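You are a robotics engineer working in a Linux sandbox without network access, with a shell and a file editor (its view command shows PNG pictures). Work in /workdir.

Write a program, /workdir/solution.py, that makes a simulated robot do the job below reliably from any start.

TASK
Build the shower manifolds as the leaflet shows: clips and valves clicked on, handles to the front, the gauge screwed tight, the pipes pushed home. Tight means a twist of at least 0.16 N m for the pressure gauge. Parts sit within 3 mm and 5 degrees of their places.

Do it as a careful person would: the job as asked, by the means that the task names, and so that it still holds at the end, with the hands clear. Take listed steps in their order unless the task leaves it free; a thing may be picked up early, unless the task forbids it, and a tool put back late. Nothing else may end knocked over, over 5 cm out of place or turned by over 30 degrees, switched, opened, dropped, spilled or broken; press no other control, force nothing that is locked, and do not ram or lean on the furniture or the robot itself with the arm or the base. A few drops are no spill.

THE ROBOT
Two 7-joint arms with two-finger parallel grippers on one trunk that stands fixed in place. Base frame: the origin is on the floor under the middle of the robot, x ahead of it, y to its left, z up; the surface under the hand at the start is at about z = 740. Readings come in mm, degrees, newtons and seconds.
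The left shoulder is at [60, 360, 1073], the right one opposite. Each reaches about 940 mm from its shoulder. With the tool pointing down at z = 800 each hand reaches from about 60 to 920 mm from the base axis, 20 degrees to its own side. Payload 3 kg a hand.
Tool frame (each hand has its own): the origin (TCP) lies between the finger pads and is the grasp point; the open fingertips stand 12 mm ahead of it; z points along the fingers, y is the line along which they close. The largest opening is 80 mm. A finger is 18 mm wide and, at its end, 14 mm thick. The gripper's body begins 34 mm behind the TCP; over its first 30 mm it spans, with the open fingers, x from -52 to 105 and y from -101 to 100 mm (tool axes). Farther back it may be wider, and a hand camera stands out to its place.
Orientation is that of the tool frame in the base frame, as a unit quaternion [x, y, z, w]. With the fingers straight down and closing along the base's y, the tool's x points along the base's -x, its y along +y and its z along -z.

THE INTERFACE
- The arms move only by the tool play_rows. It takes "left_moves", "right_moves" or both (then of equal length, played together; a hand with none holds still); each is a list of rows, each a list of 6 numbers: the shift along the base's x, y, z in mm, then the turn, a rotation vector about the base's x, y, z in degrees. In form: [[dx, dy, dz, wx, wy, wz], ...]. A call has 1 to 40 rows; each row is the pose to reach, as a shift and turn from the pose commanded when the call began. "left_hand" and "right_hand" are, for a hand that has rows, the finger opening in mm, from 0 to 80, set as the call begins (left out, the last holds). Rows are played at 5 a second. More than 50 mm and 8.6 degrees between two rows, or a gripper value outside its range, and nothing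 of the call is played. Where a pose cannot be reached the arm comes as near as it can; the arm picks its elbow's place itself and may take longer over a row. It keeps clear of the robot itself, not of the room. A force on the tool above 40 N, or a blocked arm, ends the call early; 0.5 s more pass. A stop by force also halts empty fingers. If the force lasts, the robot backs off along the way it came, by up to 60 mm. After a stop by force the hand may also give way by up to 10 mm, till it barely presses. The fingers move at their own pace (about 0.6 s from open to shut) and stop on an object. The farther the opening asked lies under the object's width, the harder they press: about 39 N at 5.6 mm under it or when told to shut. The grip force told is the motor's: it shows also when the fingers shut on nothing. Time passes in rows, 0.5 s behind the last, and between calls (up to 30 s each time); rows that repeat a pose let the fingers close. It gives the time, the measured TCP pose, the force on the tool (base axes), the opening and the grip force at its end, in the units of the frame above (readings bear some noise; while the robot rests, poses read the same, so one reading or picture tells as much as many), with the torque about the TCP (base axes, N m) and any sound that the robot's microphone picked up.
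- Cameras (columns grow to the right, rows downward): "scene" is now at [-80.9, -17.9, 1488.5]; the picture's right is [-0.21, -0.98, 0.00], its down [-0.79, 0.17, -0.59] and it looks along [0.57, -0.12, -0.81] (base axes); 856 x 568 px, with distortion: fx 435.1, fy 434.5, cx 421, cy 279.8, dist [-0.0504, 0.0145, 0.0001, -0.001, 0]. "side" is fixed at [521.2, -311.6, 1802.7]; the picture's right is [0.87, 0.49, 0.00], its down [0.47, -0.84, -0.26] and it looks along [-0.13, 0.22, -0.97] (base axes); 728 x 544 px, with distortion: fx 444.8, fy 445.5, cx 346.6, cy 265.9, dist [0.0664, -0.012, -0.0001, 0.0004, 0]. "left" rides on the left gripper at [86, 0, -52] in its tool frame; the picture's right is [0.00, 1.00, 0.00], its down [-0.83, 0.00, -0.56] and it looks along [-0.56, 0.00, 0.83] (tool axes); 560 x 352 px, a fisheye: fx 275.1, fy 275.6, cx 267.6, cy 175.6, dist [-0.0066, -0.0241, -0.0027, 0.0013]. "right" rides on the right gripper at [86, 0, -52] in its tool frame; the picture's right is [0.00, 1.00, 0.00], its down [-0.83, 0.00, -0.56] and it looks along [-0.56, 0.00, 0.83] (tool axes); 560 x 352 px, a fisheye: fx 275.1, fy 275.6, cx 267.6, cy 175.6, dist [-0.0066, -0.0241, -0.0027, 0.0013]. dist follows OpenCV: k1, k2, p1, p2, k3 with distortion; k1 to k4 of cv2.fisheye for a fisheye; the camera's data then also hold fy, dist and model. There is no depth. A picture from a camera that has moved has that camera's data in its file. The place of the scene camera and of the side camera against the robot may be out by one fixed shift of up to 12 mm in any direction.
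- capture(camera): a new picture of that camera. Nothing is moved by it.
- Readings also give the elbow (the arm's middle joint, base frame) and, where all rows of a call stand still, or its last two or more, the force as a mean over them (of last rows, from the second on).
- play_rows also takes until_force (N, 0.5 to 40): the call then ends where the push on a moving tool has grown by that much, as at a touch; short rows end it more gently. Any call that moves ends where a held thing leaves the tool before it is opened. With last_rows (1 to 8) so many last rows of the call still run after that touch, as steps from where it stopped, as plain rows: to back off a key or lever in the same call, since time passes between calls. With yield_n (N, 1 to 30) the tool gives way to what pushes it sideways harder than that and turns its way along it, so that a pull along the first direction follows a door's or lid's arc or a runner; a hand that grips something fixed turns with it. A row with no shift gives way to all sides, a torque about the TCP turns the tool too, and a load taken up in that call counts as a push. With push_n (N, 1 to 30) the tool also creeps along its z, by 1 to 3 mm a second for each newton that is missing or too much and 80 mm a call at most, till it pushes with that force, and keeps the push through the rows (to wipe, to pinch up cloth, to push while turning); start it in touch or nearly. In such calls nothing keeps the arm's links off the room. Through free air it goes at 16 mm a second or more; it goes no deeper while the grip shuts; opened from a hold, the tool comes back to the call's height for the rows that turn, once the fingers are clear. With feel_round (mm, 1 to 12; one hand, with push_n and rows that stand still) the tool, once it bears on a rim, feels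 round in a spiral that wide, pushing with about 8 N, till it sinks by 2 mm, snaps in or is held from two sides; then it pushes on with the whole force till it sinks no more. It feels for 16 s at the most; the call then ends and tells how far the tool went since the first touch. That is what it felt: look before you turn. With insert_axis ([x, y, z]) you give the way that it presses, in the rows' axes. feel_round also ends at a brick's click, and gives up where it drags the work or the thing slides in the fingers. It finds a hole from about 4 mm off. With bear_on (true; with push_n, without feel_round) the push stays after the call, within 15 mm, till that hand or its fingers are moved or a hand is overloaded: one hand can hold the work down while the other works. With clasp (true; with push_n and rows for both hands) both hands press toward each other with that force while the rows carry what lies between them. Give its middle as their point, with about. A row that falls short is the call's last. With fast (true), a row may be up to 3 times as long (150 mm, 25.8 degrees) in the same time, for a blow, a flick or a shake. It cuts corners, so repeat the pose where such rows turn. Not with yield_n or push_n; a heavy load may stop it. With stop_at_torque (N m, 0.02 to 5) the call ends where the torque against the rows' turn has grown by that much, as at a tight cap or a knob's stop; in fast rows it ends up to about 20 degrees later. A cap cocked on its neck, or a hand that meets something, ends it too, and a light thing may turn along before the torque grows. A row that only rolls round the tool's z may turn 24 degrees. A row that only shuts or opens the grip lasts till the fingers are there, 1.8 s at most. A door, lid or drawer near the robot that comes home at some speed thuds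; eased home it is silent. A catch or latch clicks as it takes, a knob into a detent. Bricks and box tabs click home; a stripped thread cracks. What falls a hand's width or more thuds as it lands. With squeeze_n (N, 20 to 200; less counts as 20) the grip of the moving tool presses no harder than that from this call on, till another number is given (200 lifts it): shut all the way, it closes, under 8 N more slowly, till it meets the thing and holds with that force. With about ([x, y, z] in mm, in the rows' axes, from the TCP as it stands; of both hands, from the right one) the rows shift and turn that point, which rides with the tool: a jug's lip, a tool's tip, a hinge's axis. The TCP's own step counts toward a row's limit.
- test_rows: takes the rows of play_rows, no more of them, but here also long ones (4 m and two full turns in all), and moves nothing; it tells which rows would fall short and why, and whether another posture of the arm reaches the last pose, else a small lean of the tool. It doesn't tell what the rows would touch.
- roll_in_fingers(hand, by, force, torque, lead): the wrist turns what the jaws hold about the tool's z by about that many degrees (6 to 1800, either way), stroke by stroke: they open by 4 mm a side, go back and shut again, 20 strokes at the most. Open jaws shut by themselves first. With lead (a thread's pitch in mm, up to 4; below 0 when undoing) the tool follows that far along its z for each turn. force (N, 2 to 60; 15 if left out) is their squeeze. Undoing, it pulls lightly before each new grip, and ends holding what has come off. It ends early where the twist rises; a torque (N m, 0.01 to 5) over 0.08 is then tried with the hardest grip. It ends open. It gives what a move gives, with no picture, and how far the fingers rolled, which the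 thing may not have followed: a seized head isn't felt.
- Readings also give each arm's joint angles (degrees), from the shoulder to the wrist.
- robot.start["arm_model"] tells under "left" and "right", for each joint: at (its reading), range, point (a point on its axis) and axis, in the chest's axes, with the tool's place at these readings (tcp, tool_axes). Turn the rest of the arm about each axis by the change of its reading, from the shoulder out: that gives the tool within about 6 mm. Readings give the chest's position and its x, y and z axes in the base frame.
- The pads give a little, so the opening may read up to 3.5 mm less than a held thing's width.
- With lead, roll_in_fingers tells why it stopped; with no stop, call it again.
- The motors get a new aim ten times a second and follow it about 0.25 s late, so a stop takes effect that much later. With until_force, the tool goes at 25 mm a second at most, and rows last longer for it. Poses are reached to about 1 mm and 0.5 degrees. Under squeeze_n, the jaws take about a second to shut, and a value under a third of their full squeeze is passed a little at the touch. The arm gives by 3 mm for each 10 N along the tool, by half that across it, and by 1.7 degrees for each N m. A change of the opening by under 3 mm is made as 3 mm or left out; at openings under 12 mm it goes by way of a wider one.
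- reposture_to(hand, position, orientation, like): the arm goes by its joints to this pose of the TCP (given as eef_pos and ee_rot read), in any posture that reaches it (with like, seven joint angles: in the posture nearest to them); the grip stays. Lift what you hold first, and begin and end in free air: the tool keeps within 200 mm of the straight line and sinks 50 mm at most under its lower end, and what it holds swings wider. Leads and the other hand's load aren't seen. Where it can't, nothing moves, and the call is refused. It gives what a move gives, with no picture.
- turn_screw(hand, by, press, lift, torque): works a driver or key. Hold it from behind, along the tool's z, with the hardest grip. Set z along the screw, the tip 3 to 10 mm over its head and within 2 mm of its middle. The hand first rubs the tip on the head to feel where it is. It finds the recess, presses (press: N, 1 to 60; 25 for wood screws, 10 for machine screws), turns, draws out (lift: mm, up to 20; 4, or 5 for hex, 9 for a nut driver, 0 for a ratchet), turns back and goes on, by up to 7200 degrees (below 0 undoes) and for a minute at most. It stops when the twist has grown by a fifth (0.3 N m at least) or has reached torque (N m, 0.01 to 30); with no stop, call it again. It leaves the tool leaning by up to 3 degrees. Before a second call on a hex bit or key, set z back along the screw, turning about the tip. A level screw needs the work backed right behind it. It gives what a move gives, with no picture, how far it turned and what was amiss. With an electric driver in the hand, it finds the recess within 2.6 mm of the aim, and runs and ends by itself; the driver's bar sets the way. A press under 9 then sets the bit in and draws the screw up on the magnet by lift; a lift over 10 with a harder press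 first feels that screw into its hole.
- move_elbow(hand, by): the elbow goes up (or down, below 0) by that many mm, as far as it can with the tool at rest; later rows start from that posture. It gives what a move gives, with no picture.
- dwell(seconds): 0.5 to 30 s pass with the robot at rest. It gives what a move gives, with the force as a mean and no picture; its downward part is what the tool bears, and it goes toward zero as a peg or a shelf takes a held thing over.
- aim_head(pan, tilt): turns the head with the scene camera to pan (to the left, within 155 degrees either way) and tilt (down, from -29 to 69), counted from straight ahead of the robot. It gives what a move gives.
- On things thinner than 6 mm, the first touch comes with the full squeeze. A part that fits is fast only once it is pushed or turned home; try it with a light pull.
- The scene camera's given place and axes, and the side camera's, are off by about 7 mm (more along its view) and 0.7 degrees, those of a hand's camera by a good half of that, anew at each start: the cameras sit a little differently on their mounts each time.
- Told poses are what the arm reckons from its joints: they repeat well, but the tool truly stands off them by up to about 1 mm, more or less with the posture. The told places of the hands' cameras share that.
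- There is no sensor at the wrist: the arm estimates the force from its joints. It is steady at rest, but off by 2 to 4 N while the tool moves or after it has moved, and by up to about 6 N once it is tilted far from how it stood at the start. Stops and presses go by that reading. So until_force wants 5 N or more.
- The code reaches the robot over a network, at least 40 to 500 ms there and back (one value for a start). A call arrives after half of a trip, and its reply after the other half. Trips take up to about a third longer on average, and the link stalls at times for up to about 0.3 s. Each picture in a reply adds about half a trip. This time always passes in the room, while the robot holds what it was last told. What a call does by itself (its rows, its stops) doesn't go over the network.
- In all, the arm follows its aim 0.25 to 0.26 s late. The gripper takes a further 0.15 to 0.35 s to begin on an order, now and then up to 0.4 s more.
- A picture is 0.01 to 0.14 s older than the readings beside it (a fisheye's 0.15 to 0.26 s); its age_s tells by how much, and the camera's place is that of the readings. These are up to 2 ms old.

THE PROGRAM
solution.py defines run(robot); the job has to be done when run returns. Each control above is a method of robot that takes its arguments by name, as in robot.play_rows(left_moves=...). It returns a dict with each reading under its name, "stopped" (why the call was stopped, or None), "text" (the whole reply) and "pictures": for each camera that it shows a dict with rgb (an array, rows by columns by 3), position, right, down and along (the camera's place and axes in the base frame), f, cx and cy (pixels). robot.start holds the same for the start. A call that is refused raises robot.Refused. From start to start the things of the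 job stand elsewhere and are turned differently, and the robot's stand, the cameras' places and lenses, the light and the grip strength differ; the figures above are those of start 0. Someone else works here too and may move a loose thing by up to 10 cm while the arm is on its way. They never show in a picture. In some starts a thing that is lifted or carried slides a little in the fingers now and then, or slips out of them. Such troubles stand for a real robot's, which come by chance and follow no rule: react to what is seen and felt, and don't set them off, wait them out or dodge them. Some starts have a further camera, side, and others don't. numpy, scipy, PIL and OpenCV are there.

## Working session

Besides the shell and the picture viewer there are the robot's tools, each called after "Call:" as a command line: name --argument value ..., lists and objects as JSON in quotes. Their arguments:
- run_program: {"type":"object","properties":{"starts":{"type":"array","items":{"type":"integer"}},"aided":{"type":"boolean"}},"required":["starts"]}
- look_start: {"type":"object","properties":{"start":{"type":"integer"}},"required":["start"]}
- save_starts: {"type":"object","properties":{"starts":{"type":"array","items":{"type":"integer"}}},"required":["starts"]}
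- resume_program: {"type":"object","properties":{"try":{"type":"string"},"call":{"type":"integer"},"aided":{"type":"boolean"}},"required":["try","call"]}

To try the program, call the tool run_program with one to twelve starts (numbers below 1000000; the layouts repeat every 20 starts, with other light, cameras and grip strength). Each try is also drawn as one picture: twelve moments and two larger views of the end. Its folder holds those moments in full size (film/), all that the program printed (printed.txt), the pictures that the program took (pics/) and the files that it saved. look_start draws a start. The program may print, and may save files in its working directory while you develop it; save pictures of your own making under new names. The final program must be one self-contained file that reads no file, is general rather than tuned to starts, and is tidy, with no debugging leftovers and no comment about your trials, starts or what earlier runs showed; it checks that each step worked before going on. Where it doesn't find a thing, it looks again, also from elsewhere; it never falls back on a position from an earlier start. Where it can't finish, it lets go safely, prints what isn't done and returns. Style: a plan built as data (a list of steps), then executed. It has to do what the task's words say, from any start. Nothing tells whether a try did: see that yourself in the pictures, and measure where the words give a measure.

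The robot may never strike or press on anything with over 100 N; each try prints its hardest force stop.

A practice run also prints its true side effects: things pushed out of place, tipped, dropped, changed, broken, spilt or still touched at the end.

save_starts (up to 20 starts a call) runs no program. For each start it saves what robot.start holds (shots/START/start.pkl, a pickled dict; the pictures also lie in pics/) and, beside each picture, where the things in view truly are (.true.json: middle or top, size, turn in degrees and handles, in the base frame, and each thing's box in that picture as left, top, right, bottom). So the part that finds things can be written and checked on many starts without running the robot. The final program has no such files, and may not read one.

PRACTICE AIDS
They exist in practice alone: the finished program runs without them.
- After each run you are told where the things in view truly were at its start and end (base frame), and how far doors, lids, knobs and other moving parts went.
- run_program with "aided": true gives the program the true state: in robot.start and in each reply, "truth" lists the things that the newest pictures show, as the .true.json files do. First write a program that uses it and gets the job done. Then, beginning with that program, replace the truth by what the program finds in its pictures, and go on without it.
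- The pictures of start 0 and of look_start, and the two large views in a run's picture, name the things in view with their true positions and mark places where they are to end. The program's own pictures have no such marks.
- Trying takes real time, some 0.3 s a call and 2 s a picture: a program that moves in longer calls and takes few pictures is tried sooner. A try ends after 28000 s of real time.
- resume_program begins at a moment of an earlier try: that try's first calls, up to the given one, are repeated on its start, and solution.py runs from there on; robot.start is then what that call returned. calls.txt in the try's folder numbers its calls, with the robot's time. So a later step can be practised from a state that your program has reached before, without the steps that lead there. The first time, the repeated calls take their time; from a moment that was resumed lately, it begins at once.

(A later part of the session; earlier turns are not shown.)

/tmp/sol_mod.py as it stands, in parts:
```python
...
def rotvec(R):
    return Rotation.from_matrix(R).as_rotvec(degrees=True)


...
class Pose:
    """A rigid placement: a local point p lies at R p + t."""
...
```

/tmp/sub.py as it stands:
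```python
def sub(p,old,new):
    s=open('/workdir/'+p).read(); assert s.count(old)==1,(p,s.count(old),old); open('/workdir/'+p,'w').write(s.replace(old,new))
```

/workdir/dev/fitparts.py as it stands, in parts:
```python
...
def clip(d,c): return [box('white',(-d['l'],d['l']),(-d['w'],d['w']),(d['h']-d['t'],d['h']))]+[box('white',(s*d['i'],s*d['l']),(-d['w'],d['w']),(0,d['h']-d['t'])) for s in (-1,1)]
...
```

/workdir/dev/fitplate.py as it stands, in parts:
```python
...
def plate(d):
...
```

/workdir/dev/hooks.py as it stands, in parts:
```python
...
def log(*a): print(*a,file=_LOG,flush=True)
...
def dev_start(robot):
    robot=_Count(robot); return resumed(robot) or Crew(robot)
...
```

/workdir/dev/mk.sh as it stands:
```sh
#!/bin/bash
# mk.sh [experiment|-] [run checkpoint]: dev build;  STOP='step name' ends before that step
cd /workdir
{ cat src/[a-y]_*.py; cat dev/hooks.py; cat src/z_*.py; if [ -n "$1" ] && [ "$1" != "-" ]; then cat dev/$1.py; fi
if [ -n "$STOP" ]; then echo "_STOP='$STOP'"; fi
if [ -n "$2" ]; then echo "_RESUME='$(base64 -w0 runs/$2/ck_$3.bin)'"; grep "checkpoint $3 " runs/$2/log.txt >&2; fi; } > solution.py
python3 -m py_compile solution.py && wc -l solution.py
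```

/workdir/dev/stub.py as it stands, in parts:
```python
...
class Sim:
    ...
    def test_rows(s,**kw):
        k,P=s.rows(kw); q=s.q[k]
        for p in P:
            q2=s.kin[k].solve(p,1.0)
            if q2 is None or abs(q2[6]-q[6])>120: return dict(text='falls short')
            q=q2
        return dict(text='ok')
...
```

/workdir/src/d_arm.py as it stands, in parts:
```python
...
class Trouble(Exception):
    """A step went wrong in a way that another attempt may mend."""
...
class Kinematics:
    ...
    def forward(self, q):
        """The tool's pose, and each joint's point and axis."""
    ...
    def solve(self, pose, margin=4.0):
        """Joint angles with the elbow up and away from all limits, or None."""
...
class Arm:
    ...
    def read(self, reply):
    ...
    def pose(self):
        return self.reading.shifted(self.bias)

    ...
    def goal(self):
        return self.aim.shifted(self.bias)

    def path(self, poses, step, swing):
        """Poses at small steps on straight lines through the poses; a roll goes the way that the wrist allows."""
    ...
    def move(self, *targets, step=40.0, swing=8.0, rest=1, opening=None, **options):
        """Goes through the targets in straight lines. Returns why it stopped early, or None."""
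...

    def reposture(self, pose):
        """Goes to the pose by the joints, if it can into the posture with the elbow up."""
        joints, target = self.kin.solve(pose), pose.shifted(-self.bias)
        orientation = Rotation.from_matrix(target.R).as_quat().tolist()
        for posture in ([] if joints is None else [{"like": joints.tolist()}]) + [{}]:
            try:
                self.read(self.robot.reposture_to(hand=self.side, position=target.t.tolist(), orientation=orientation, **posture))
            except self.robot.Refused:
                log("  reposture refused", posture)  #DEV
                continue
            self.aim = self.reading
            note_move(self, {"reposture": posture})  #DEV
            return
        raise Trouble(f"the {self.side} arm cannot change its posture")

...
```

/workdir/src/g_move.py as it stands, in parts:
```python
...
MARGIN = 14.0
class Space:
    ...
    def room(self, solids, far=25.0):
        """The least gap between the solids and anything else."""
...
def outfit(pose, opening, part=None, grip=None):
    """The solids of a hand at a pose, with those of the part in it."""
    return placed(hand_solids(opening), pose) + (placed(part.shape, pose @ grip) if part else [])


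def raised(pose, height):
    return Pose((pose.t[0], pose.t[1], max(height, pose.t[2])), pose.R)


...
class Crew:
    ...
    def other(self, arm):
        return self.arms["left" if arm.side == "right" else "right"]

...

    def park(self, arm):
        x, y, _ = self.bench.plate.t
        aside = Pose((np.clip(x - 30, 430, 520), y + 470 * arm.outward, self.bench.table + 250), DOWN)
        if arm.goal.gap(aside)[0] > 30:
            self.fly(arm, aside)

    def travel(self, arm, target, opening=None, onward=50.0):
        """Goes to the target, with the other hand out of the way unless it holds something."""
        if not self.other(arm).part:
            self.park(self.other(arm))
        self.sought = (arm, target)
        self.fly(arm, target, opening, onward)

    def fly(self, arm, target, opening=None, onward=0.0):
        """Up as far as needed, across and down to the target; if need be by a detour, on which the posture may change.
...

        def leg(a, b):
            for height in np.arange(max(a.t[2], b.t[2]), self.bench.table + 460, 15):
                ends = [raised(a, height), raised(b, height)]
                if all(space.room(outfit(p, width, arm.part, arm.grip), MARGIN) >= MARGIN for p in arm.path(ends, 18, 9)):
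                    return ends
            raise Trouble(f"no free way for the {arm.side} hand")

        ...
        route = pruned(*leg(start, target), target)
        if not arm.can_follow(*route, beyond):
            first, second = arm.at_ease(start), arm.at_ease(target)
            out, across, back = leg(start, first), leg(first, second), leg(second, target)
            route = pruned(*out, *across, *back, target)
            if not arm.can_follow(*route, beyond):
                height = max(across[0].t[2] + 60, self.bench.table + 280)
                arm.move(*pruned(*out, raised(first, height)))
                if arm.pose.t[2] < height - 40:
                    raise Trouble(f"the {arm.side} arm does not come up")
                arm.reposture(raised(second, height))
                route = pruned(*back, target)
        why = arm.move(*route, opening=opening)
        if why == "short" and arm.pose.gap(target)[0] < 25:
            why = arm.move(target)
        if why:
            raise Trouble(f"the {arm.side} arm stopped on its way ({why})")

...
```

Call:
resume_program --try "032_start402" --call 137

```text
start 402: the program ran to its end; ended at 201 s after 8 calls; force stops 0; side effects: mf clip0 is still touched; picture: runs/034_start402/film.png
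truly, at the start (base frame, mm): hot manifold middle [558.0, 373.0, 785.0], turned 1.0 degrees; red pipe tail middle [644.0, -262.0, 797.0], turned -90.0 degrees; red pipe tail middle [643.0, -337.0, 797.0], turned -90.0 degrees; cold manifold middle [559.0, 292.0, 785.0], turned 1.0 degrees; blue pipe tail middle [569.0, -261.0, 797.0], turned -90.0 degrees; blue pipe tail middle [568.0, -336.0, 797.0], turned -90.0 degrees; blue pipe tail middle [568.0, -411.0, 797.0], turned -90.0 degrees; red push-fit valve middle [486.0, -261.0, 784.0], turned -90.0 degrees; red push-fit valve middle [486.0, -336.0, 784.0], turned -90.0 degrees; blue push-fit valve middle [406.0, -261.0, 784.0], turned -90.0 degrees; blue push-fit valve middle [406.0, -336.0, 784.0], turned -90.0 degrees; blue push-fit valve middle [405.0, -411.0, 784.0], turned -90.0 degrees; saddle clip middle [460.0, 214.0, 760.0], turned 88.0 degrees; saddle clip middle [526.0, 215.0, 767.0], turned -89.0 degrees; saddle clip middle [606.0, 216.0, 767.0], turned -89.0 degrees; saddle clip middle [702.0, 207.0, 760.0], turned -5.0 degrees
truly, at the end (base frame, mm): hot manifold middle [605.0, 11.0, 784.0], turned -90.0 degrees; red pipe tail middle [644.0, -262.0, 797.0], turned -90.0 degrees; red pipe tail middle [643.0, -337.0, 797.0], turned -90.0 degrees; cold manifold middle [495.0, 12.0, 784.0], turned -90.0 degrees; blue pipe tail middle [569.0, -261.0, 797.0], turned -90.0 degrees; blue pipe tail middle [568.0, -336.0, 797.0], turned -90.0 degrees; blue pipe tail middle [568.0, -411.0, 797.0], turned -90.0 degrees; red push-fit valve middle [486.0, -261.0, 784.0], turned -90.0 degrees; red push-fit valve middle [486.0, -336.0, 784.0], turned -90.0 degrees; blue push-fit valve middle [406.0,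 -261.0, 784.0], turned -90.0 degrees; blue push-fit valve middle [406.0, -336.0, 784.0], turned -90.0 degrees; blue push-fit valve middle [405.0, -411.0, 784.0], turned -90.0 degrees; saddle clip middle [471.0, 1.0, 869.0], turned 90.0 degrees; saddle clip middle [605.0, 82.0, 777.0], turned -90.0 degrees; saddle clip middle [495.0, 82.0, 777.0], turned -90.0 degrees; saddle clip middle [702.0, 207.0, 760.0], turned -35.0 degrees
start {'left_eef_pos': [472.2, 57.1, 908.4], 'left_ee_rot': [0.653, 0.652, -0.273, 0.271], 'left_joint angles': [-16.9, 35.5, 33.9, 118.5, -128.0, -33.0, 55.3], 'left_elbow': [302.0, 384.9, 1289.9]} None
{'right_eef_pos': [470.6, -7.7, 877.9], 'right_ee_rot': [0.649, -0.642, -0.286, -0.292], 'right_joint angles': [42.9, 15.5, -8.6, 134.7, 94.4, 39.8, -138.7], 'right_elbow': [188.0, -257.9, 1356.0]}
axes [[0.0, 0.7, -0.71], [1.0, -0.0, -0.0], [-0.0, -0.71, -0.7]]
up left hand would fall short: row 3, 4, 5, 6 (row 3: joint 5, 6 at its end (1 is at the shoulder); short by 41.0 mm and 1.0 degrees; another posture of the arm reaches the last pose)
back left hand would fall short: row 2, 3, 4, 5, 6 (row 2: joint 5, 6 at its end (1 is at the shoulder); short by 10.0 mm and 0.0 degrees; another posture of the arm reaches the last pose)
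out left hand would fall short: row 4, 5, 6 (row 4: joint 5, 6 at its end (1 is at the shoulder); short by 41.0 mm and 1.0 degrees; another posture of the arm reaches the last pose)
outup left hand would fall short: row 2, 3, 4, 5, 6 (row 2: joint 5, 6 at its end (1 is at the shoulder); short by 8.0 mm and 0.0 degrees; another posture of the arm reaches the last pose)
w [35.51350546 35.25333326 84.94622369]
direct left hand would fall short: row 5, 6, 7, 8, 9, 10 (row 5: joint 5, 6, 7 at its end (1 is at the shoulder); short by 32.0 mm and 8.0 degrees; another posture of the arm reaches the last pose)
elbow {'left_eef_pos': [472.2, 56.9, 908.4], 'left_ee_rot': [0.653, 0.652, -0.273, 0.271], 'left_joint angles': [-16.8, 35.5, 33.9, 118.5, -128.0, -33.0, 55.3], 'left_elbow': [302.0, 384.9, 1289.9]} None
clock: 200.2
left_eef_pos: [472.2, 56.9, 908.4]
left_ee_rot: [0.653, 0.652, -0.273, 0.271]
left_force: [0.4, 0.0, -0.8]
left_wrist_torque: [0.1, 0.0, 0.02]
left_opening: 64.4
left_gripper_force: 0.0
left_joint angles: [-16.8, 35.5, 33.9, 118.5, -128.0, -33.0, 55.3]
left_elbow: [302.0, 384.9, 1289.9]
direct left hand would fall short: row 5, 6, 7, 8, 9, 10 (row 5: joint 5, 6, 7 at its end (1 is at the shoulder); short by 32.0 mm and 8.0 degrees; another posture of the arm reaches the last pose)
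up left hand would fall short: row 3, 4, 5, 6 (row 3: joint 5, 6 at its end (1 is at the shoulder); short by 41.0 mm and 1.0 degrees; another posture of the arm reaches the last pose)
```

```bash
cd /workdir && python3 - <<'P'
import re,glob,numpy as np
rows=[]
for f in sorted(glob.glob('runs/0[23]*_start*/log.txt')):
    for l in open(f):
        m=re.search(r'\] ([LR]) at \[([^]]*)\] ypr \[([^]]*)\].* q \[([^]]*)\]',l)
        if m: rows.append((f[5:17],m.group(1),np.array(m.group(2).split(),float),np.array(m.group(3).split(),float),np.array(m.group(4).split(),float)))
q=np.array([r[4] for r in rows]); print(len(q)); print('min',q.min(0),'\nmax',q.max(0)); print(np.histogram(q[:,5],[-40,-10,0,5,10,15,20,25,30,40,200]))
seen=set()
for r in rows:
    if r[4][5]<16 and (r[0],r[1]) not in seen: seen.add((r[0],r[1])); print(r[0],r[1],r[2].round(),r[3].round(),r[4])
P
grep -h '^  test' runs/02[2-9]_start*/log.txt runs/03[01]_start*/log.txt | sed -E 's/.*\(row [0-9]+: //; s/; short by.*//' | sort | uniq -c; wc -l dev/stub.py; grep -n 'def ' dev/stub.py
```

```text
9701
min [-147.  -84. -137.   38. -121.  -28. -209.] 
max [164.  78. 157. 168. 109. 114. 120.]
(array([   3,   33,   58,  146,  414,  667,  853,  930, 2192, 4405]), array([-40, -10,   0,   5,  10,  15,  20,  25,  30,  40, 200]))
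022_start100 L [469. 282. 781.] [-0. -0.  1.] [ 18.  17.  -5. 152.  10.  11.   4.]
022_start100 R [ 404. -462.  810.] [ 0. -0. 16.] [-14.   6.  -2. 163.   2.  11. -34.]
022_start101 L [470. -75. 864.] [-35. -35. -85.] [-19.  48.  62. 133.  17.  -3. -83.]
022_start101 R [ 425. -397.  809.] [ 0. -0. 28.] [-15.   7.   8. 162.  -5.  11. -31.]
022_start102 L [461. 228. 795.] [-0. -0. -3.] [ 17.  15.   1. 151.  -1.  13.  15.]
022_start102 R [470. -42. 906.] [ 37. -37.  84.] [ 134.  -37. -101.  144.   48.    9. -114.]
022_start104 L [483. 428. 781.] [ 0. -0. -1.] [ -1.  19.  -6. 149.  10.  12. -18.]
022_start104 R [470. -15. 864.] [ 30. -30.  86.] [ -21.   30.   60.  138.   56.    9. -115.]
022_start106 L [401.  66. 809.] [ -6.  -5. -88.] [ 11.  17.  26. 149.  -6.  12. -48.]
022_start106 R [ 421. -434.  810.] [ 0. -0. 32.] [ -2.   7.  -8. 161.   6.  12. -49.]
022_start109 L [474. 376. 780.] [ 0. -0.  2.] [  7.  18.  -7. 152.  11.  11.  -8.]
022_start109 R [ 443. -433.  789.] [ 0. -0. 30.] [ -2.  14.  -6. 156.   9.  10. -47.]
022_start111 L [406. 180. 811.] [  0.  -0. -91.] [ 15.   9.  11. 157.  -7.  14. -58.]
022_start111 R [ 455. -329.  811.] [-0.  0. 15.] [ 10.  10.  -4. 156.   2.  14. -12.]
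022_start112 L [411. 176. 810.] [ -0.  -0. -90.] [  6.  11.  18. 156. -13.  15. -53.]
022_start112 R [ 450. -495.  788.] [-0. -0. 30.] [-22.  16.   2. 152.  -3.  12. -47.]
022_start113 L [480. 381. 780.] [ 0. -0. -2.] [  2.  18.  -4. 151.   7.  11.  -9.]
022_start113 R [ 432. -427.  823.] [ 0.  0. 45.] [ 15.   5. -23. 160.   8.  15. -61.]
022_start114 L [484. 225. 780.] [-0. -0. -1.] [ 19.  20.  -1. 146.   1.  13.  16.]
022_start114 R [ 445. -480.  810.] [-0. -0. 16.] [ -5.  11. -11. 155.   8.  15. -40.]
023_start109 R [ 442. -433.  789.] [ 0. -0. 30.] [ -3.  14.  -6. 157.   9.  10. -47.]
024_start203 L [440. 237. 781.] [ 0.  0. -0.] [ 24.  16.  -4. 154.   7.  10.  12.]
024_start203 R [ 388. -487.  810.] [ 0.  0. 16.] [ -4.   6. -15. 164.   7.  11. -42.]
024_start205 L [499. 229. 780.] [  0.  -1. -90.] [ -2.  22.  15. 143. -21.  15. -58.]
024_start205 R [ 403. -239.  810.] [ 0.  0. 31.] [ 11.   7.   8. 162.  -3.  12.  -9.]
024_start207 L [453. 278. 781.] [ 0. -1.  0.] [ 17.  16.  -4. 154.   5.   9.   8.]
024_start208 L [476. 431. 781.] [-0. -0.  2.] [ -2.  18.  -6. 150.  10.  12. -16.]
024_start208 R [ 420. -351.  824.] [ 0.  0. 30.] [ 47.   4. -43. 162.  12.  15. -37.]
024_start210 R [ 408. -564.  809.] [-0. -0. 28.] [-16.  11. -12. 155.   9.  14. -65.]
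024_start215 L [418. 170. 796.] [  0.  -0. -11.] [ 30.  14.  -2. 154.   0.  12.  17.]
024_start215 R [471. -38. 913.] [ 34. -34.  86.] [ 133.  -36. -101.  145.   28.    9.  -95.]
024_start216 L [483. 334. 780.] [-0. -0. -1.] [  9.  18.  -4. 150.   7.  12.  -3.]
024_start216 R [469.  -5. 878.] [ 30. -30.  87.] [ -17.   25.   57.  137.   58.   13. -112.]
024_start217 L [491. 281. 780.] [ 0. -0. -2.] [ 17.  20.  -5. 148.   8.  13.   3.]
024_start218 L [438. 335. 780.] [-0. -0.  0.] [ 11.  15.  -5. 158.  11.   7.  -4.]
024_start218 R [ 385. -476.  824.] [-0.  0. 30.] [ 10.   2. -29. 166.   3.  13. -51.]
024_start219 L [420. 217. 811.] [ -0.   0. -90.] [ 11.   9.   9. 158.  -6.  14. -64.]
027_start217 L [483. 325. 787.] [-1. -0.  1.] [-15.  18.  16. 150. -17.  13.  17.]
028_start217 L [484. 326. 788.] [-1. -0.  1.] [-17.  18.  17. 150. -17.  14.  17.]
029_start219 L [471. -76. 888.] [-35. -35. -85.] [-20.  45.  65. 134.  19.  -1. -82.]
030_start300 L [468. 282. 782.] [ 0. -0.  1.] [ 18.  17.  -6. 152.   8.  11.   6.]
030_start300 R [ 404. -463.  810.] [ 0.  0. 15.] [  4.   6. -18. 162.   9.  12. -38.]
030_start301 L [470. -75. 864.] [-35. -35. -85.] [-19.  48.  63. 133.  19.  -3. -84.]
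030_start301 R [ 496. -251.  791.] [ 2. -2. 90.] [ 23.  19.  -7. 146.  17.  15. -90.]
030_start302 L [459. 204. 765.] [ 0.  0. 87.] [ 42.  23. -15. 147.  29.  12.  87.]
030_start302 R [470. -39. 909.] [ 35. -35.  85.] [ 130.  -46. -104.  147.   -4.    6.  -72.]
030_start303 L [443. 237. 780.] [0. 0. 0.] [ 24.  16.  -5. 154.   6.  10.  14.]
030_start303 R [ 389. -488.  810.] [ 0.  0. 17.] [ -2.   6. -17. 164.   8.  11. -43.]
030_start304 L [482. 427. 780.] [ 0. -0. -1.] [  4.  19. -10. 149.  16.  12. -22.]
030_start304 R [470. -16. 864.] [ 31. -31.  86.] [ -28.   35.   65.  140.   41.    5. -104.]
030_start305 L [435. 219. 765.] [   1.   -0. -169.] [ -11.   22.   23.  150.  -46.   12. -114.]
030_start305 R [ 405. -238.  809.] [ 0. -0. 31.] [  7.   7.  11. 162.  -7.  11.  -6.]
030_start306 L [404.  66. 780.] [ -0.   1. -88.] [ 42.  21.  -1. 145.   2.  15. -49.]
030_start306 R [ 496. -253.  789.] [ 0. -0. 91.] [ 20.  19.  -5. 146.   7.  15. -82.]
030_start307 L [451. 281. 781.] [-0. -0.  0.] [ 18.  16.  -4. 154.   9.   9.   5.]
030_start307 R [ 470. -128.  910.] [ 35. -35.  85.] [ 110.  -49. -100.  152.  -12.   14.  -75.]
030_start308 L [477. 430. 780.] [ 0. -0.  1.] [ -2.  18.  -6. 150.  10.  11. -16.]
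030_start308 R [ 421. -351.  824.] [ 0.  0. 30.] [ 58.   6. -52. 162.  18.  15. -41.]
030_start309 L [479. 377. 781.] [ 0. -1.  2.] [  3.  18.  -4. 152.   7.  10.  -6.]
030_start309 R [ 442. -154.  774.] [  0.  -0. -60.] [ 12.  21.  12. 148. -21.  12. 104.]
031_start310 R [ 413. -487.  809.] [ 0.  0. 28.] [ -2.   8. -15. 160.  10.  13. -56.]
031_start311 L [405. 177. 809.] [  0.  -0. -91.] [ 16.   9.  10. 157.  -7.  14. -58.]
031_start311 R [ 455. -407.  806.] [ 0.  0. 15.] [  2.  11.  -7. 155.   6.  15. -26.]
031_start312 L [411. 175. 810.] [  0.   0. -90.] [ 14.  10.  12. 156.  -9.  15. -56.]
031_start312 R [ 450. -495.  790.] [-0.  0. 30.] [  1.  16. -16. 152.  19.  13. -63.]
031_start313 L [478. 384. 781.] [-0. -0. -2.] [  6.  18.  -6. 151.  11.  11. -13.]
031_start313 R [ 431. -425.  824.] [-0.  0. 45.] [  9.   5. -18. 160.   5.  15. -58.]
031_start314 L [485. 224. 780.] [-0. -0. -2.] [ 23.  20.  -4. 146.   7.  14.  11.]
031_start314 R [ 443. -407.  810.] [-0.  0. 17.] [ -3.   9.  -3. 158.   2.  14. -25.]
031_start315 L [414. 168. 796.] [ -0.  -0. -11.] [ 28.  14.   0. 154.   0.  12.  17.]
031_start315 R [470. -34. 914.] [ 31. -30.  86.] [ 134.  -35. -103.  145.   10.   10.  -77.]
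031_start316 L [486. 334. 780.] [ 0. -0. -1.] [ 10.  18.  -4. 150.   7.  12.  -3.]
031_start316 R [ 450. -335.  810.] [-0. -0. 16.] [  7.   9.  -3. 158.   2.  13. -14.]
031_start317 L [490. 282. 781.] [ 0. -0. -2.] [ 14.  19.  -3. 148.   4.  13.   6.]
031_start317 R [ 456. -366.  810.] [-0. -0. 15.] [ 10.  10.  -9. 156.   6.  14. -20.]
031_start318 L [438. 337. 781.] [-1. -0.  0.] [ 11.  14.  -4. 158.  13.   7.  -6.]
031_start318 R [ 385. -476.  825.] [-0. -0. 30.] [ 10.   1. -28. 166.   2.  13. -51.]
031_start319 L [416. 217. 810.] [  0.   0. -90.] [  8.   9.  12. 158.  -8.  13. -62.]
031_start319 R [ 482. -394.  789.] [ 0. -0. 45.] [  4.  16.  -7. 151.  10.  13. -57.]
033_start402 L [458. 205. 765.] [-0.  0. 87.] [ 41.  23. -14. 147.  27.  12.  88.]
033_start402 R [ 412. -261.  810.] [ 0.  0. 31.] [  6.   7.   8. 161.  -4.  12. -12.]
033_start403 L [442. 238. 781.] [-0. -0. -0.] [ 19.  16.  -1. 154.   1.   9.  17.]
033_start403 R [ 396. -251.  822.] [-0. -0. 90.] [ 30.   2. -11. 164.   2.  13. -74.]
      2 joint 7 at its end (1 is at the shoulder)
      3 the arm is stretched
      2 the arm would meet the other arm
180 dev/stub.py
10:def recol(S,c): return [Solid(s.round,c if s.colour=='unseen' else s.colour,s.pose,s.half) for s in S]
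14:    def __init__(s):
40:    def reply(s,stopped=None,**kw):
45:    def capture(s,camera):
59:    def aim_head(s,**k): return s.reply()
60:    def rows(s,kw):
63:    def test_rows(s,**kw):
70:    def reposture_to(s,hand,position,orientation,like=None):
74:    def put(s,k,p):
77:    def seat_of(s,part,pose):
83:    def blocked(s,k,p,force):
105:    def collide(s,k):
114:    def fall(s,part,scatter):
121:    def grip(s,k,w):
138:    def play_rows(s,**kw):
168:    def roll_in_fingers(s,hand,**kw):
172:    def parts(s,*w): return [p for p in s.loose if p not in w]
```

```bash
cd /workdir && cat dev/stub.py
```

```text
"""offline stand-in: python3 dev/stub.py LAYOUT [seed] [troubles]"""
import sys,os,json,glob,pickle,time
n=int(sys.argv[1]); seed=int(sys.argv[2]) if len(sys.argv)>2 else 0; TR=float(sys.argv[3]) if len(sys.argv)>3 else 0
d=f'/tmp/stub/{n}_{seed}'; os.makedirs(d,exist_ok=True); os.chdir(d)
for f in glob.glob('*.pkl'): os.remove(f)
for f in sorted(glob.glob('/workdir/src/[a-y]_*.py'))+['/workdir/dev/hooks.py','/workdir/src/z_plan.py']: exec(compile(open(f).read(),f,'exec'))
cv2.setNumThreads(1)
rng=np.random.default_rng(seed+100*n)
RGB=dict(pale=(205,205,205),red=(140,35,35),blue=(45,65,130),brass=(150,115,35),copper=(165,90,55),white=(205,205,205),grey=(130,135,140),black=(25,25,28),wood=(175,145,100),hole=(20,15,20),cloth=(170,85,45),unseen=(120,100,50),hand=(150,150,152))
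def recol(S,c): return [Solid(s.round,c if s.colour=='unseen' else s.colour,s.pose,s.half) for s in S]
class Refused(Exception): pass
class Sim:
    Refused=Refused
    def __init__(s):
        st=s.start=pickle.load(open(f'/workdir/shots/{n}/start.pkl','rb'))
        T={}
        for f in glob.glob(f'/workdir/shots/{n}/pics/*.true.json'):
            for t in json.load(open(f))['things']: T[(t['name'],tuple(t['centre']))]=t
        T=list(T.values()); g=lambda k:[t for t in T if k in t['name']]
        p=g('pipe')[0]; yaw=p['yaw']+90; R=turn(yaw*EZ); c=np.mean([t['centre'] for t in g('blue pipe')],0)-R@vec(45,0,45)
        right=Pose(c,R); h=g('hot man')[0]; R=turn(h['yaw']*EZ); left=Pose(vec(*h['centre'])-R@vec(-7,75.5,33),R)
        plate,_=spot_plate([View(st['pictures']['scene'])],(500,-50),(350,550),746)
        plate=level((*((left.t+right.t)/2+plate.R@vec(17,5,0))[:2]*0.3+0.7*plate.t[:2],746),heading(plate.R[:,0]))
        b=s.b=Bench(plate); b.trays=dict(left=left,right=right); s.snapped=set()
        for t in T:
            k=next(k for k in SOLIDS if k in t['name']); col='white' if k=='clip' else 'red' if t['name'][:3] in('hot','red') else 'blue'
            if t['tilt']<20: R=turn((t['yaw']+(0 if k=='manifold' else 90))*EZ)
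            elif k=='clip': R=turn((t['yaw']+90)*EZ)@RESTS[k][1][0].R
            else: R=turn((t['yaw']+180)*EZ)@RESTS[k][1][0].R@(END_FOR_END.R if rng.random()<.6 else np.eye(3))
            if k=='valve' and t['tilt']<20 and os.environ.get('FLIP') and not hasattr(s,'fl'): s.fl=1; R=R@END_FOR_END.R
            P=POINTS[k]; q=Part(k,col,Pose(vec(*t['centre'])-R@((P.min(0)+P.max(0))/2),R)); q.pose.t[2]+=(757.4 if k=='manifold' else 752)-q.points[:,2].min(); b.loose.append(q)
        b.loose.append(Part('gauge','black',Pose(right((-30,-75,0)))))
        s.fixed=[box('wood',(-165,165),(-115,115),(-12,0)).at(p) for p in (left,right)]+placed([box("wood",(x-5,x+5),(-30,105),(0,RAIL)) for x in(-56,84)],left)+placed([rod("wood",5.5,(0,13),2,(x,y,0)) for x,y in PEGS],right)+recol(placed(PLATE,plate),'grey')
        heap=[rod('cloth',r,(-12,z),2,(265,-70,0)).at(left) for r,z in((62,45),(40,70))]; s.fixed+=heap; b.clutter=surface_points(heap,8)
        s.kin={k:Kinematics(st,k) for k in('left','right')}
        for k in s.kin.values(): k.range[2]=(-45,45)
        s.pose={k:Pose(st[k+'_eef_pos'],Rotation.from_quat(st[k+'_ee_rot']).as_matrix()) for k in s.kin}
        s.q={k:np.array(st[k+'_joint angles']) for k in s.kin}; s.op={k:80.0 for k in s.kin}; s.held={k:None for k in s.kin}
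        s.mount={k:Pose().nudged(rng.normal(size=6)*vec(2,2,2,.2,.2,.2)) for k in s.kin}; s.clock=0; s.heard=False; s.rays={}; s.hits=set(); s.calls=0
    def reply(s,stopped=None,**kw):
        s.calls+=1; r=dict(stopped=stopped,text='heard: snap' if s.heard else '',clock=s.clock,pictures={},**kw); s.heard=False
        for k,p in s.pose.items():
            r.update({k+'_eef_pos':p.t+rng.normal(size=3)*.2,k+'_ee_rot':Rotation.from_matrix(p.R).as_quat(),k+'_force':[0,0,0],k+'_wrist_torque':[0,0,0],k+'_joint angles':s.q[k],k+'_opening':round(s.op[k],1),k+'_gripper_force':0})
        return r
    def capture(s,camera):
        s.clock+=.3; pic=dict(s.start['pictures'][camera])
        if camera!='scene':
            told=s.pose[camera]@CAMERA; pic.update(position=told.t,right=told.R[:,0],down=told.R[:,1],along=told.R[:,2]); v=View(pic,s.mount[camera]); H,W=v.rgb.shape[:2]
            if camera not in s.rays: s.rays[camera]=v.rays(np.stack(np.meshgrid(np.arange(W),np.arange(H)),-1).reshape(-1,2))@v.pose.R
            rays=s.rays[camera]@v.pose.R.T; o='left' if camera=='right' else 'right'
            S=s.fixed+[x for p in s.b.loose for x in p.solids]+recol(placed(pad_solids(s.op[camera]),s.pose[camera]),'hand')+recol(placed(hand_solids(s.op[camera])[4:5],s.pose[camera]),'hand')+recol(placed(hand_solids(s.op[o]),s.pose[o]),'hand')
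            S=[x for x in S if (x.pose.t-v.pose.t)@v.pose.R[:,2]>-np.linalg.norm(x.half)]
            dep,idx=cast(S,v.pose.t,rays); pal=np.array([RGB[x.colour] for x in S]+[(100,80,72)],np.float32)
            im=pal[idx]
            for i,x in enumerate(S):
                if x.colour=='pale' and (idx==i).any(): im[idx==i]*=(0.72+x.normals(v.pose.t+rays[idx==i]*dep[idx==i][:,None])@vec(.1,.05,.28))[:,None]
            pic['rgb']=np.clip(cv2.GaussianBlur(im.reshape(H,W,3),(0,0),.8)+rng.normal(size=(H,W,3))*2,0,255).astype(np.uint8)
        r=s.reply(); r['pictures']={camera:pic}; return r
    def aim_head(s,**k): return s.reply()
    def rows(s,kw):
        k='left' if 'left_moves' in kw else 'right'; assert 1<=len(kw[k+'_moves'])<=40
        return k,[s.pose[k].nudged(np.array(r,float)) for r in kw[k+'_moves']]
    def test_rows(s,**kw):
        k,P=s.rows(kw); q=s.q[k]
        for p in P:
            q2=s.kin[k].solve(p,1.0)
            if q2 is None or abs(q2[6]-q[6])>120: return dict(text='falls short')
            q=q2
        return dict(text='ok')
    def reposture_to(s,hand,position,orientation,like=None):
        p=Pose(position,Rotation.from_quat(orientation).as_matrix()); q=s.kin[hand].solve(p,1.0)
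        if q is None: raise Refused('no')
        s.put(hand,p); s.q[hand]=q; s.clock+=4; return s.reply()
    def put(s,k,p):
        s.pose[k]=p
        if s.held[k]: s.held[k][0].pose=p@s.held[k][1]
    def seat_of(s,part,pose):
        for st in PLAN:
            if st.sort==part.sort and (not st.base or st.base in s.b.mounted):
                off=min((s.b.seat(st).inv()@pose@g for g in GUISES[part.kind]+[END_FOR_END]*(part.kind=='valve')),key=lambda p:-p.R[2,2]+p.gap(Pose())[1]/1e4)
                if np.hypot(*off.t[:2])<7 and -5<off.t[2]<32 and off.R[2,2]>.98: return st,off
        return None,None
    def blocked(s,k,p,force):
        if s.held[k]:
            part,g=s.held[k][:2]; pose=p@g
            if pose.t[2]>=part.pose.t[2]: return False
            st,off=s.seat_of(part,pose)
            if st:
                h=off.t[2]; e=abs(off.t[1]) if part.kind=='manifold' else np.hypot(*off.t[:2]); m=JOINTS[part.kind].mouth
                if h<m and s.seat_of(part,part.pose)[1] is not None and s.seat_of(part,part.pose)[1].t[2]>=m and e>.9: return True
                need={'valve':20 if h<5 else 8 if h<13 else 0,'clip':15 if h<1.3 else 0,'gauge':99 if h<7 else 0}.get(part.kind,0)
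                if part.kind=='valve' and pose.R[2,2]<0: need=0
                if need>force or h<-.3: return True
                if need>=15 and part not in s.snapped: s.snapped.add(part); s.heard=True
                return False
            P=pose(POINTS[part.kind]); return (P[:,2]-s.b.floor(P)).min()<0
        if s.op[k]<3:
            for part in s.b.mounted.values():
                top=part.pose((0,0,POINTS[part.kind][:,2].max())); tip=p((0,0,12))
                if np.hypot(*(top-tip)[:2])<8 and tip[2]<top[2] and part.kind!='manifold' and top[2]-tip[2]<6:
                    st,off=s.seat_of(part,part.pose)
                    if force>=20 and part not in s.snapped: part.pose=part.pose.shifted(-off.t[2]*EZ); s.snapped.add(part); s.heard=True
                    return True
        return False
    def collide(s,k):
        o='left' if k=='right' else 'right'; mine=s.held[k] and s.held[k][0]
        hand=outfit(s.pose[k],s.op[k]); things=[(str(p),p.points) for p in s.b.loose if p is not mine and np.linalg.norm(p.middle-s.pose[k].t)<330]+[('fixed',s.b.obstacles(*s.b.loose))]
        if np.linalg.norm(s.pose[o].t-s.pose[k].t)<300: things.append(('hand',surface_points(outfit(s.pose[o],s.op[o]),8)))
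        free=mine and not s.seat_of(mine,mine.pose)[0]
        for name,P in things:
            gap=Space(s.b,P).room(hand,2)
            if free and name!='hand': gap=min(gap,clearance(P,mine.solids,2)+3)
            if gap<-.7 and not(s.op[k]<3 and gap>-5) and (name,s.calls) not in s.hits: s.hits.add((name,s.calls)); log('!! COLLISION',k,name,round(gap,1),s.pose[k].t); print('COLLISION',k,name,round(gap,1))
    def fall(s,part,scatter):
        if scatter:
            for _ in range(200):
                r=RESTS[part.kind][0 if part.kind=='manifold' else rng.integers(len(RESTS[part.kind])) if part.kind in('clip','gauge') else 1][0]@(END_FOR_END if part.kind=='valve' and rng.random()<.5 else Pose())
                xy=part.middle+rng.normal(size=3)*scatter*(1+_/50); z=float(s.b.floor(xy)); pose=level((*xy[:2],z),rng.uniform(0,360))@r; P=pose(POINTS[part.kind])
                if s.b.floor(P).max()<=z and clearance(P,s.b.solids(part)+s.fixed[2:15]+s.fixed[-2:],5)>3: part.pose=pose; return
        P=part.points; part.pose=part.pose.shifted(-(P[:,2]-s.b.floor(P)).min()*EZ)
    def grip(s,k,w):
        o='left' if k=='right' else 'right'
        if s.held[k] and w>s.op[k]:
            part=s.held[k][0]; s.held[k]=None
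            if not(s.held[o] and s.held[o][0] is part):
                st,off=s.seat_of(part,part.pose)
                if st and off.t[2]<JOINTS[part.kind].mouth-1:
                    z=0 if part in s.snapped or part.kind in('manifold','pipe') else 1.3 if part.kind=='clip' else off.t[2]
                    part.pose=s.b.seat(st)@level((off.t[0]*(part.kind=='manifold'),0,z),heading(off.R[:,0])*(part.kind=='valve')); s.b.mounted[st.name]=part
                    if st.name==os.environ.get('TWIST') and not hasattr(s,'tw'): s.tw=1; v=s.b.mounted[st.base]; v.pose=v.pose@level((0,0,0),-6)
                else: s.fall(part,0)
        if not s.held[k] and w<s.op[k]:
            for part in s.b.loose:
                P=s.pose[k].inv()(part.points); P=P[(abs(P[:,0])<9)&(P[:,2]>-7)&(P[:,2]<10)&(abs(P[:,1])<s.op[k]/2+1)]
                if len(P) and np.ptp(P[:,1])>w:
                    part.pose=part.pose.shifted(-s.pose[k].R[:,1]*(P[:,1].min()+P[:,1].max())/2); s.held[k]=[part,s.pose[k].inv()@part.pose]; s.op[k]=np.ptp(P[:,1])-.4; return
        if not s.held[k]: s.op[k]=w
    def play_rows(s,**kw):
        k,P=s.rows(kw); s.clock+=1.1; force=kw.get('until_force') or kw.get('push_n') or 40; o='left' if k=='right' else 'right'
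        if k+'_hand' in kw: s.grip(k,kw[k+'_hand'])
        if 'feel_round' in kw:
            st,off=s.seat_of(s.held[k][0],s.held[k][0].pose)
            if st and np.hypot(*off.t[:2])<4: s.put(k,s.pose[k].shifted(-s.b.seat(st).R@vec(*off.t[:2],0))); P=[s.pose[k].shifted(-z*EZ) for z in range(1,30)]
        if TR and not s.held[k] and len(P)>5 and s.clock>110 and rng.random()<TR*.04:
            c=[p for p in s.b.loose if p not in s.b.mounted.values() and p.kind!='manifold' and not(s.held[o] and s.held[o][0] is p)]
            if c:
                part=min(c,key=lambda p:np.linalg.norm(p.middle-P[-1].t))
                for _ in range(50):
                    pose=part.pose.nudged(vec(*rng.uniform(-70,70,2),0,0,0,rng.uniform(-30,30))); Q=pose(POINTS[part.kind])
                    if np.ptp(s.b.floor(Q))==0 and clearance(Q,s.b.solids(part)+s.fixed[2:15]+s.fixed[-2:],5)>4: part.pose=pose; s.fall(part,0); log('!! MOVED',part,part.middle); print('MOVED',part); break
        last=s.pose[k]
        for p in P:
            d,a=p.gap(last); assert d<=50 and (a<=8.6 or (a<=24 and d<1)),(d,a); s.clock+=.2
            q=s.kin[k].solve(p,1.0)
            if q is None: log('!! SHORT'); return s.reply()
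            s.q[k]=q; m=int(d/(.4 if force<40 else 14))+1
            for i in range(1,m+1):
                pi=last.nudged(np.concatenate([p.t-last.t,rotvec(p.R@last.R.T)])*i/m)
                if s.blocked(k,pi,force): return s.reply('force' if 'push_n' not in kw else None)
                s.put(k,pi)
            if d>.5 or a>.5: s.collide(k)
            last=p
            if TR and s.held[k] and not s.held[o] and d>20:
                u=rng.random()
                if u<TR*.006: x=vec(rng.normal()*2,0,rng.uniform(1,5),0,rng.normal()*5,0); s.held[k][1]=Pose().nudged(x)@s.held[k][1]; log('!! SLID',x); print('SLID',s.held[k][0])
                elif u<TR*.009: part=s.held[k][0]; s.held[k]=None; s.op[k]=0; s.fall(part,40); log('!! DROPPED',part,part.middle,part.pose.R[2]); print('DROPPED',part,part.pose.R[2]); return s.reply('left the tool')
        return s.reply()
    def roll_in_fingers(s,hand,**kw):
        s.grip(hand,0); part=s.held[hand][0]; st,off=s.seat_of(part,part.pose); dz=min(off.t[2],4); s.put(hand,s.pose[hand].shifted(-dz*EZ)); s.grip(hand,74); s.clock+=10+15*dz
        return s.reply('the twist rose' if dz<4 else None,**{'fingers rolled':dz*240})
class B2(Bench):
    def parts(s,*w): return [p for p in s.loose if p not in w]
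sim=Sim(); sim.b.__class__=B2; t0=time.time()
_nv=note_view
if not os.environ.get('PICS'): note_view=lambda a,v:None
run(sim)
bad=[st.name for st in PLAN if st.sort and (st.name not in sim.b.mounted or (JOINTS[st.sort[0]].clicks and sim.b.mounted[st.name] not in sim.snapped))]
bad+=[k+' askew' for k,p in sim.b.mounted.items() if p.kind=='valve' and abs(heading(p.pose.R[:,0])-heading(sim.b.plate.R[:,0]))>5]
L=open('log.txt').read()
print(f'layout {n} seed {seed}: bad {bad} sim {sim.clock:.0f} calls {sim.calls} real {time.time()-t0:.0f} aside {L.count("way ASIDE")} meet {L.count("  meet ")} felt {L.count("  felt")} repost {L.count("reposture")}')
```

```bash
cd /workdir && grep -A1 checkpoint runs/033_start402/log.txt | grep -v '^--' | paste - - | sed -n '5,8p' | cut -c1-120; sed -n '/## cold right clip/,/## hot right/p' runs/033_start402/log.txt | grep -E ' at |way' | sed -E 's/ F \[[^]]*\] T \[[^]]*\]//; s/ err \[[^]]*\]//; s/ +/ /g' | cut -c1-150 | head -12; cat dev/e15.py
cat > dev/e16.py <<'P'
def run(robot):
    crew=dev_start(robot)
    for a in crew.arms.values(): a.aim=a.reading
    arm=crew.arms['left']; x,y,_=crew.bench.plate.t
    target=Pose((520,y+470,crew.bench.table+250),DOWN)
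    q1=arm.kin.solve(target); q0=arm.joints; print(q0,q1)
    n=int(np.abs(q1-q0).max()/8)+1
    poses=[arm.kin.forward(q0+(q1-q0)*i/n)[0] for i in range(1,n)]+[target]
    space=crew.space(arm)
    for p in poses: print(p.t,rotvec(p.R@DOWN.T),round(space.room(outfit(p,64),60)))
    rows=arm.rows(arm.path([arm.goal,*poses],120,25)); print(len(rows),robot.test_rows(left_moves=rows)['text'][:400])
    for k in range(0,len(poses),4):
        print(arm.move(*poses[k:k+4],rest=0),arm.pose.t,arm.joints)
P
dev/mk.sh e16 033_start402 6
```

```text
== checkpoint 5 call 114 picture 31 real 241 cpu 16	## hot left clip
== checkpoint 6 call 128 picture 34 real 266 cpu 17	## cold right clip
== checkpoint 7 call 154 picture 39 real 346 cpu 19	## hot right clip
== checkpoint 8 call 182 picture 44 real 429 cpu 20	## gauge
 way mount clip 128 left right [458.5 218.1 758.9] [ 494.3 -100.6 760.8] [470. 12.7 857.3]
 [186.6] L at [457.5 203.7 795.5] ypr [ 0.1 -0.4 86.8] op 64.4 g 0.2 q [ 46 17 -20 149 21 16 93] {'left_hand': 64.0} 
 [189.1] L at [458.4 204.9 765.1] ypr [-0.1 0. 86.8] op 64.4 g 0.0 q [ 41 23 -14 147 27 12 88] {'until_force': 9} 
 [190.9] L at [458.3 204.9 765.1] ypr [-0.1 0. 86.8] op 50.4 g 36.1 q [ 41 23 -14 147 27 12 88] {'left_hand': 0.0} 
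 [192.4] L at [458.2 204.8 796.6] ypr [-0.3 0.1 86.8] op 50.4 g 36.1 q [ 46 17 -20 149 22 16 92] 
 [198.5] L at [470.4 15.8 863.4] ypr [-35.1 -35.2 -85. ] op 50.4 g 36.1 q [-47 67 65 136 -72 13 -22] 
 [203.7] R at [470.3 -37.9 908.3] ypr [ 35.2 -35.8 85.4] op 64.0 g 0.1 q [ 33 8 -1 139 84 38 -132] {'right_hand': 64.0} 
 [206.7] R at [469.7 -5.9 875.9] ypr [ 38.2 -38.4 83.9] op 64.0 g 0.0 q [ 34 16 1 134 94 39 -139] {'until_force': 9} 
 [208.4] R at [469.8 -5.9 876.4] ypr [ 38.2 -38.4 83.9] op 50.4 g 35.7 q [ 34 16 1 135 94 39 -139] {'right_hand': 0.0} 
 [209.8] L at [470.1 15.5 863.3] ypr [-35.1 -35.2 -85. ] op 64.4 g 0.0 q [-47 67 65 136 -72 13 -22] {'left_hand': 64.0} 
 [211.4] L at [469.7 58. 905.8] ypr [-35.1 -35.4 -84.9] op 64.4 g 0.1 q [-59 68 74 142 -65 20 -30] 
 [215.8] L at [518.5 461. 990.9] ypr [ 0.1 -0.2 0. ] op 64.4 g 0.0 q [-111 36 102 137 -42 60 19] 

_run=run
def run(robot):
    global dev_start
    crew=dev_start(robot); b=crew.bench
    for p in b.parts(): p.shape=SOLIDS[p.kind](p.colour)
    dev_start=lambda r:crew
    _run(robot)
2292 solution.py== checkpoint 6 call 128 picture 34 real 266 cpu 17
```

Call:
resume_program --try "032_start402" --call 137

```text
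start 402: the program ran to its end; ended at 205 s after 5 calls; force stops 0; side effects: mf clip0 is still touched; picture: runs/035_start402/film.png
truly, at the start (base frame, mm): hot manifold middle [558.0, 373.0, 785.0], turned 1.0 degrees; red pipe tail middle [644.0, -262.0, 797.0], turned -90.0 degrees; red pipe tail middle [643.0, -337.0, 797.0], turned -90.0 degrees; cold manifold middle [559.0, 292.0, 785.0], turned 1.0 degrees; blue pipe tail middle [569.0, -261.0, 797.0], turned -90.0 degrees; blue pipe tail middle [568.0, -336.0, 797.0], turned -90.0 degrees; blue pipe tail middle [568.0, -411.0, 797.0], turned -90.0 degrees; red push-fit valve middle [486.0, -261.0, 784.0], turned -90.0 degrees; red push-fit valve middle [486.0, -336.0, 784.0], turned -90.0 degrees; blue push-fit valve middle [406.0, -261.0, 784.0], turned -90.0 degrees; blue push-fit valve middle [406.0, -336.0, 784.0], turned -90.0 degrees; blue push-fit valve middle [405.0, -411.0, 784.0], turned -90.0 degrees; saddle clip middle [460.0, 214.0, 760.0], turned 88.0 degrees; saddle clip middle [526.0, 215.0, 767.0], turned -89.0 degrees; saddle clip middle [606.0, 216.0, 767.0], turned -89.0 degrees; saddle clip middle [702.0, 207.0, 760.0], turned -5.0 degrees
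truly, at the end (base frame, mm): hot manifold middle [605.0, 11.0, 784.0], turned -90.0 degrees; red pipe tail middle [644.0, -262.0, 797.0], turned -90.0 degrees; red pipe tail middle [643.0, -337.0, 797.0], turned -90.0 degrees; cold manifold middle [495.0, 12.0, 784.0], turned -90.0 degrees; blue pipe tail middle [569.0, -261.0, 797.0], turned -90.0 degrees; blue pipe tail middle [568.0, -336.0, 797.0], turned -90.0 degrees; blue pipe tail middle [568.0, -411.0, 797.0], turned -90.0 degrees; red push-fit valve middle [486.0, -261.0, 784.0], turned -90.0 degrees; red push-fit valve middle [486.0, -336.0, 784.0], turned -90.0 degrees; blue push-fit valve middle [406.0, -261.0, 784.0], turned -90.0 degrees; blue push-fit valve middle [406.0, -336.0, 784.0], turned -90.0 degrees; blue push-fit valve middle [405.0, -411.0, 784.0], turned -90.0 degrees; saddle clip middle [472.0, 1.0, 869.0], turned 90.0 degrees; saddle clip middle [605.0, 82.0, 777.0], turned -90.0 degrees; saddle clip middle [495.0, 82.0, 777.0], turned -90.0 degrees; saddle clip middle [702.0, 207.0, 760.0], turned -35.0 degrees
[ -16.9   35.5   33.9  118.5 -128.   -33.    55.3] [-12.4  -6.8   0.  139.5  -0.   47.4 -12.4]
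[506.5  64.7 911.4] [-28.5 -38.2 -79.7] 51
[540.4  78.5 915. ] [-21.3 -40.2 -74.4] 54
[572.7  99.3 919.5] [-14.1 -41.2 -68.9] 60
[602.1 126.5 924.9] [ -7.1 -41.1 -63.3] 60
[626.9 159.4 931.2] [ -0.6 -40.  -57.5] 60
[645.9 196.5 938.2] [  5.2 -38.  -51.6] 60
[658.3 236.4 945.6] [ 10.2 -35.2 -45.7] 60
[663.6 277.5 953.2] [ 14.2 -31.7 -39.7] 60
[661.6 317.8 960.4] [ 17.  -27.7 -33.7] 60
[652.8 355.7 966.9] [ 18.6 -23.4 -27.9] 60
[637.9 389.5 972.5] [ 18.8 -18.9 -22.2] 60
[618.1 417.9 977. ] [ 17.7 -14.4 -16.8] 60
[594.9 439.7 980.6] [ 15.2 -10.  -11.8] 60
[569.7 454.4 983.6] [11.3 -6.1 -7.3] 60
[544.1 461.6 986.5] [ 6.3 -2.7 -3.3] 60
[520.  461.6 990.1] [0. 0. 0.] 60
16 left hand would fall short: row 10, 11, 12, 13, 14, 15, 16 (row 10: joint 6, 7 at its end (1 is at the shoulder); short by 19.0 mm and 4.0 degrees; another posture of the arm reaches the last pose)
None [602.4 126.8 924.5] [ -14.5   26.    25.3  118.2 -114.8  -13.3   58.3]
None [663.9 277.5 953.4] [  48.7   33.4  -53.8  104.2 -131.4  -26.5  108.4]
short [655.8 337.5 961.7] [  51.1   38.4  -62.8  102.4 -135.3  -32.3  118.8]
short [652.6 342.1 961.4] [  51.1   38.4  -63.3  102.8 -135.5  -32.7  118.8]
```

```bash
cd /workdir && python3 - <<'P'
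exec(open('/tmp/sub.py').read())
sub('src/g_move.py','''    def park(self, arm):
        x, y, _ = self.bench.plate.t
        aside = Pose((np.clip(x - 30, 430, 520), y + 470 * arm.outward, self.bench.table + 250), DOWN)
        if arm.goal.gap(aside)[0] > 30:
            self.fly(arm, aside)
''','''    def park(self, arm, work=None):
        """Takes the hand out to its side, well away from the plate and from where the other hand is to work."""
        x, y, _ = self.bench.plate.t
        out = np.clip(400 + (y if work is None else work[1]) * arm.outward, 470 + y * arm.outward, 760)
        aside = Pose((np.clip(x - 30, 430, 520), out * arm.outward, self.bench.table + 250), DOWN)
        miss = (arm.goal.t - aside.t) * vec(1, arm.goal.t[1] * arm.outward < out, 1)
        if np.linalg.norm(miss) > 30:
            self.fly(arm, aside)
''')
sub('src/g_move.py','self.park(self.other(arm))','self.park(self.other(arm), target.t)')
sub('src/g_move.py','''        def leg(a, b):
            for height in np.arange(max(a.t[2], b.t[2]), self.bench.table + 460, 15):
                ends = [raised(a, height), raised(b, height)]
                if all(space.room(outfit(p, width, arm.part, arm.grip), MARGIN) >= MARGIN for p in arm.path(ends, 18, 9)):
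                    return ends
''','''        def free(poses):
            return all(space.room(outfit(pose, width, arm.part, arm.grip), MARGIN) >= MARGIN for pose in poses)

        def leg(a, b):
            for height in np.arange(max(a.t[2], b.t[2]), self.bench.table + 460, 15):
                ends = [raised(a, height), raised(b, height)]
                if free(arm.path(ends, 18, 9)):
                    return ends
''')
sub('src/g_move.py','''                if arm.pose.t[2] < height - 40:
                    raise Trouble(f"the {arm.side} arm does not come up")
''','''                if arm.pose.t[2] < height - 40 and not free(arm.sweep(raised(second, height))):
                    raise Trouble(f"the {arm.side} arm has no room to change its posture")
''')
sub('src/d_arm.py','''    def reposture(self, pose):
''','''    def sweep(self, pose):
        """The poses that the tool passes when all joints turn evenly toward this one."""
        joints = self.kin.solve(pose)
        return [] if joints is None else [self.kin.forward(q)[0] for q in np.linspace(self.joints, joints, 30)[2:]]

    def reposture(self, pose):
''')
P
cat > dev/e16.py <<'P'
def run(robot):
    crew=dev_start(robot)
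    for a in crew.arms.values(): a.aim=a.reading
    arm=crew.arms['left']
    crew.park(arm); print(arm.pose.t,arm.joints)
    crew.park(arm,vec(0,340,0)); print(arm.pose.t,arm.joints)
    crew.park(arm); print(arm.pose.t,arm.joints)
    arm=crew.arms['right']
    crew.park(arm,vec(0,-460,0)); print(arm.pose.t,arm.joints)
P
dev/mk.sh e16 033_start402 6
```

```text
2299 solution.py== checkpoint 6 call 128 picture 34 real 266 cpu 17
```

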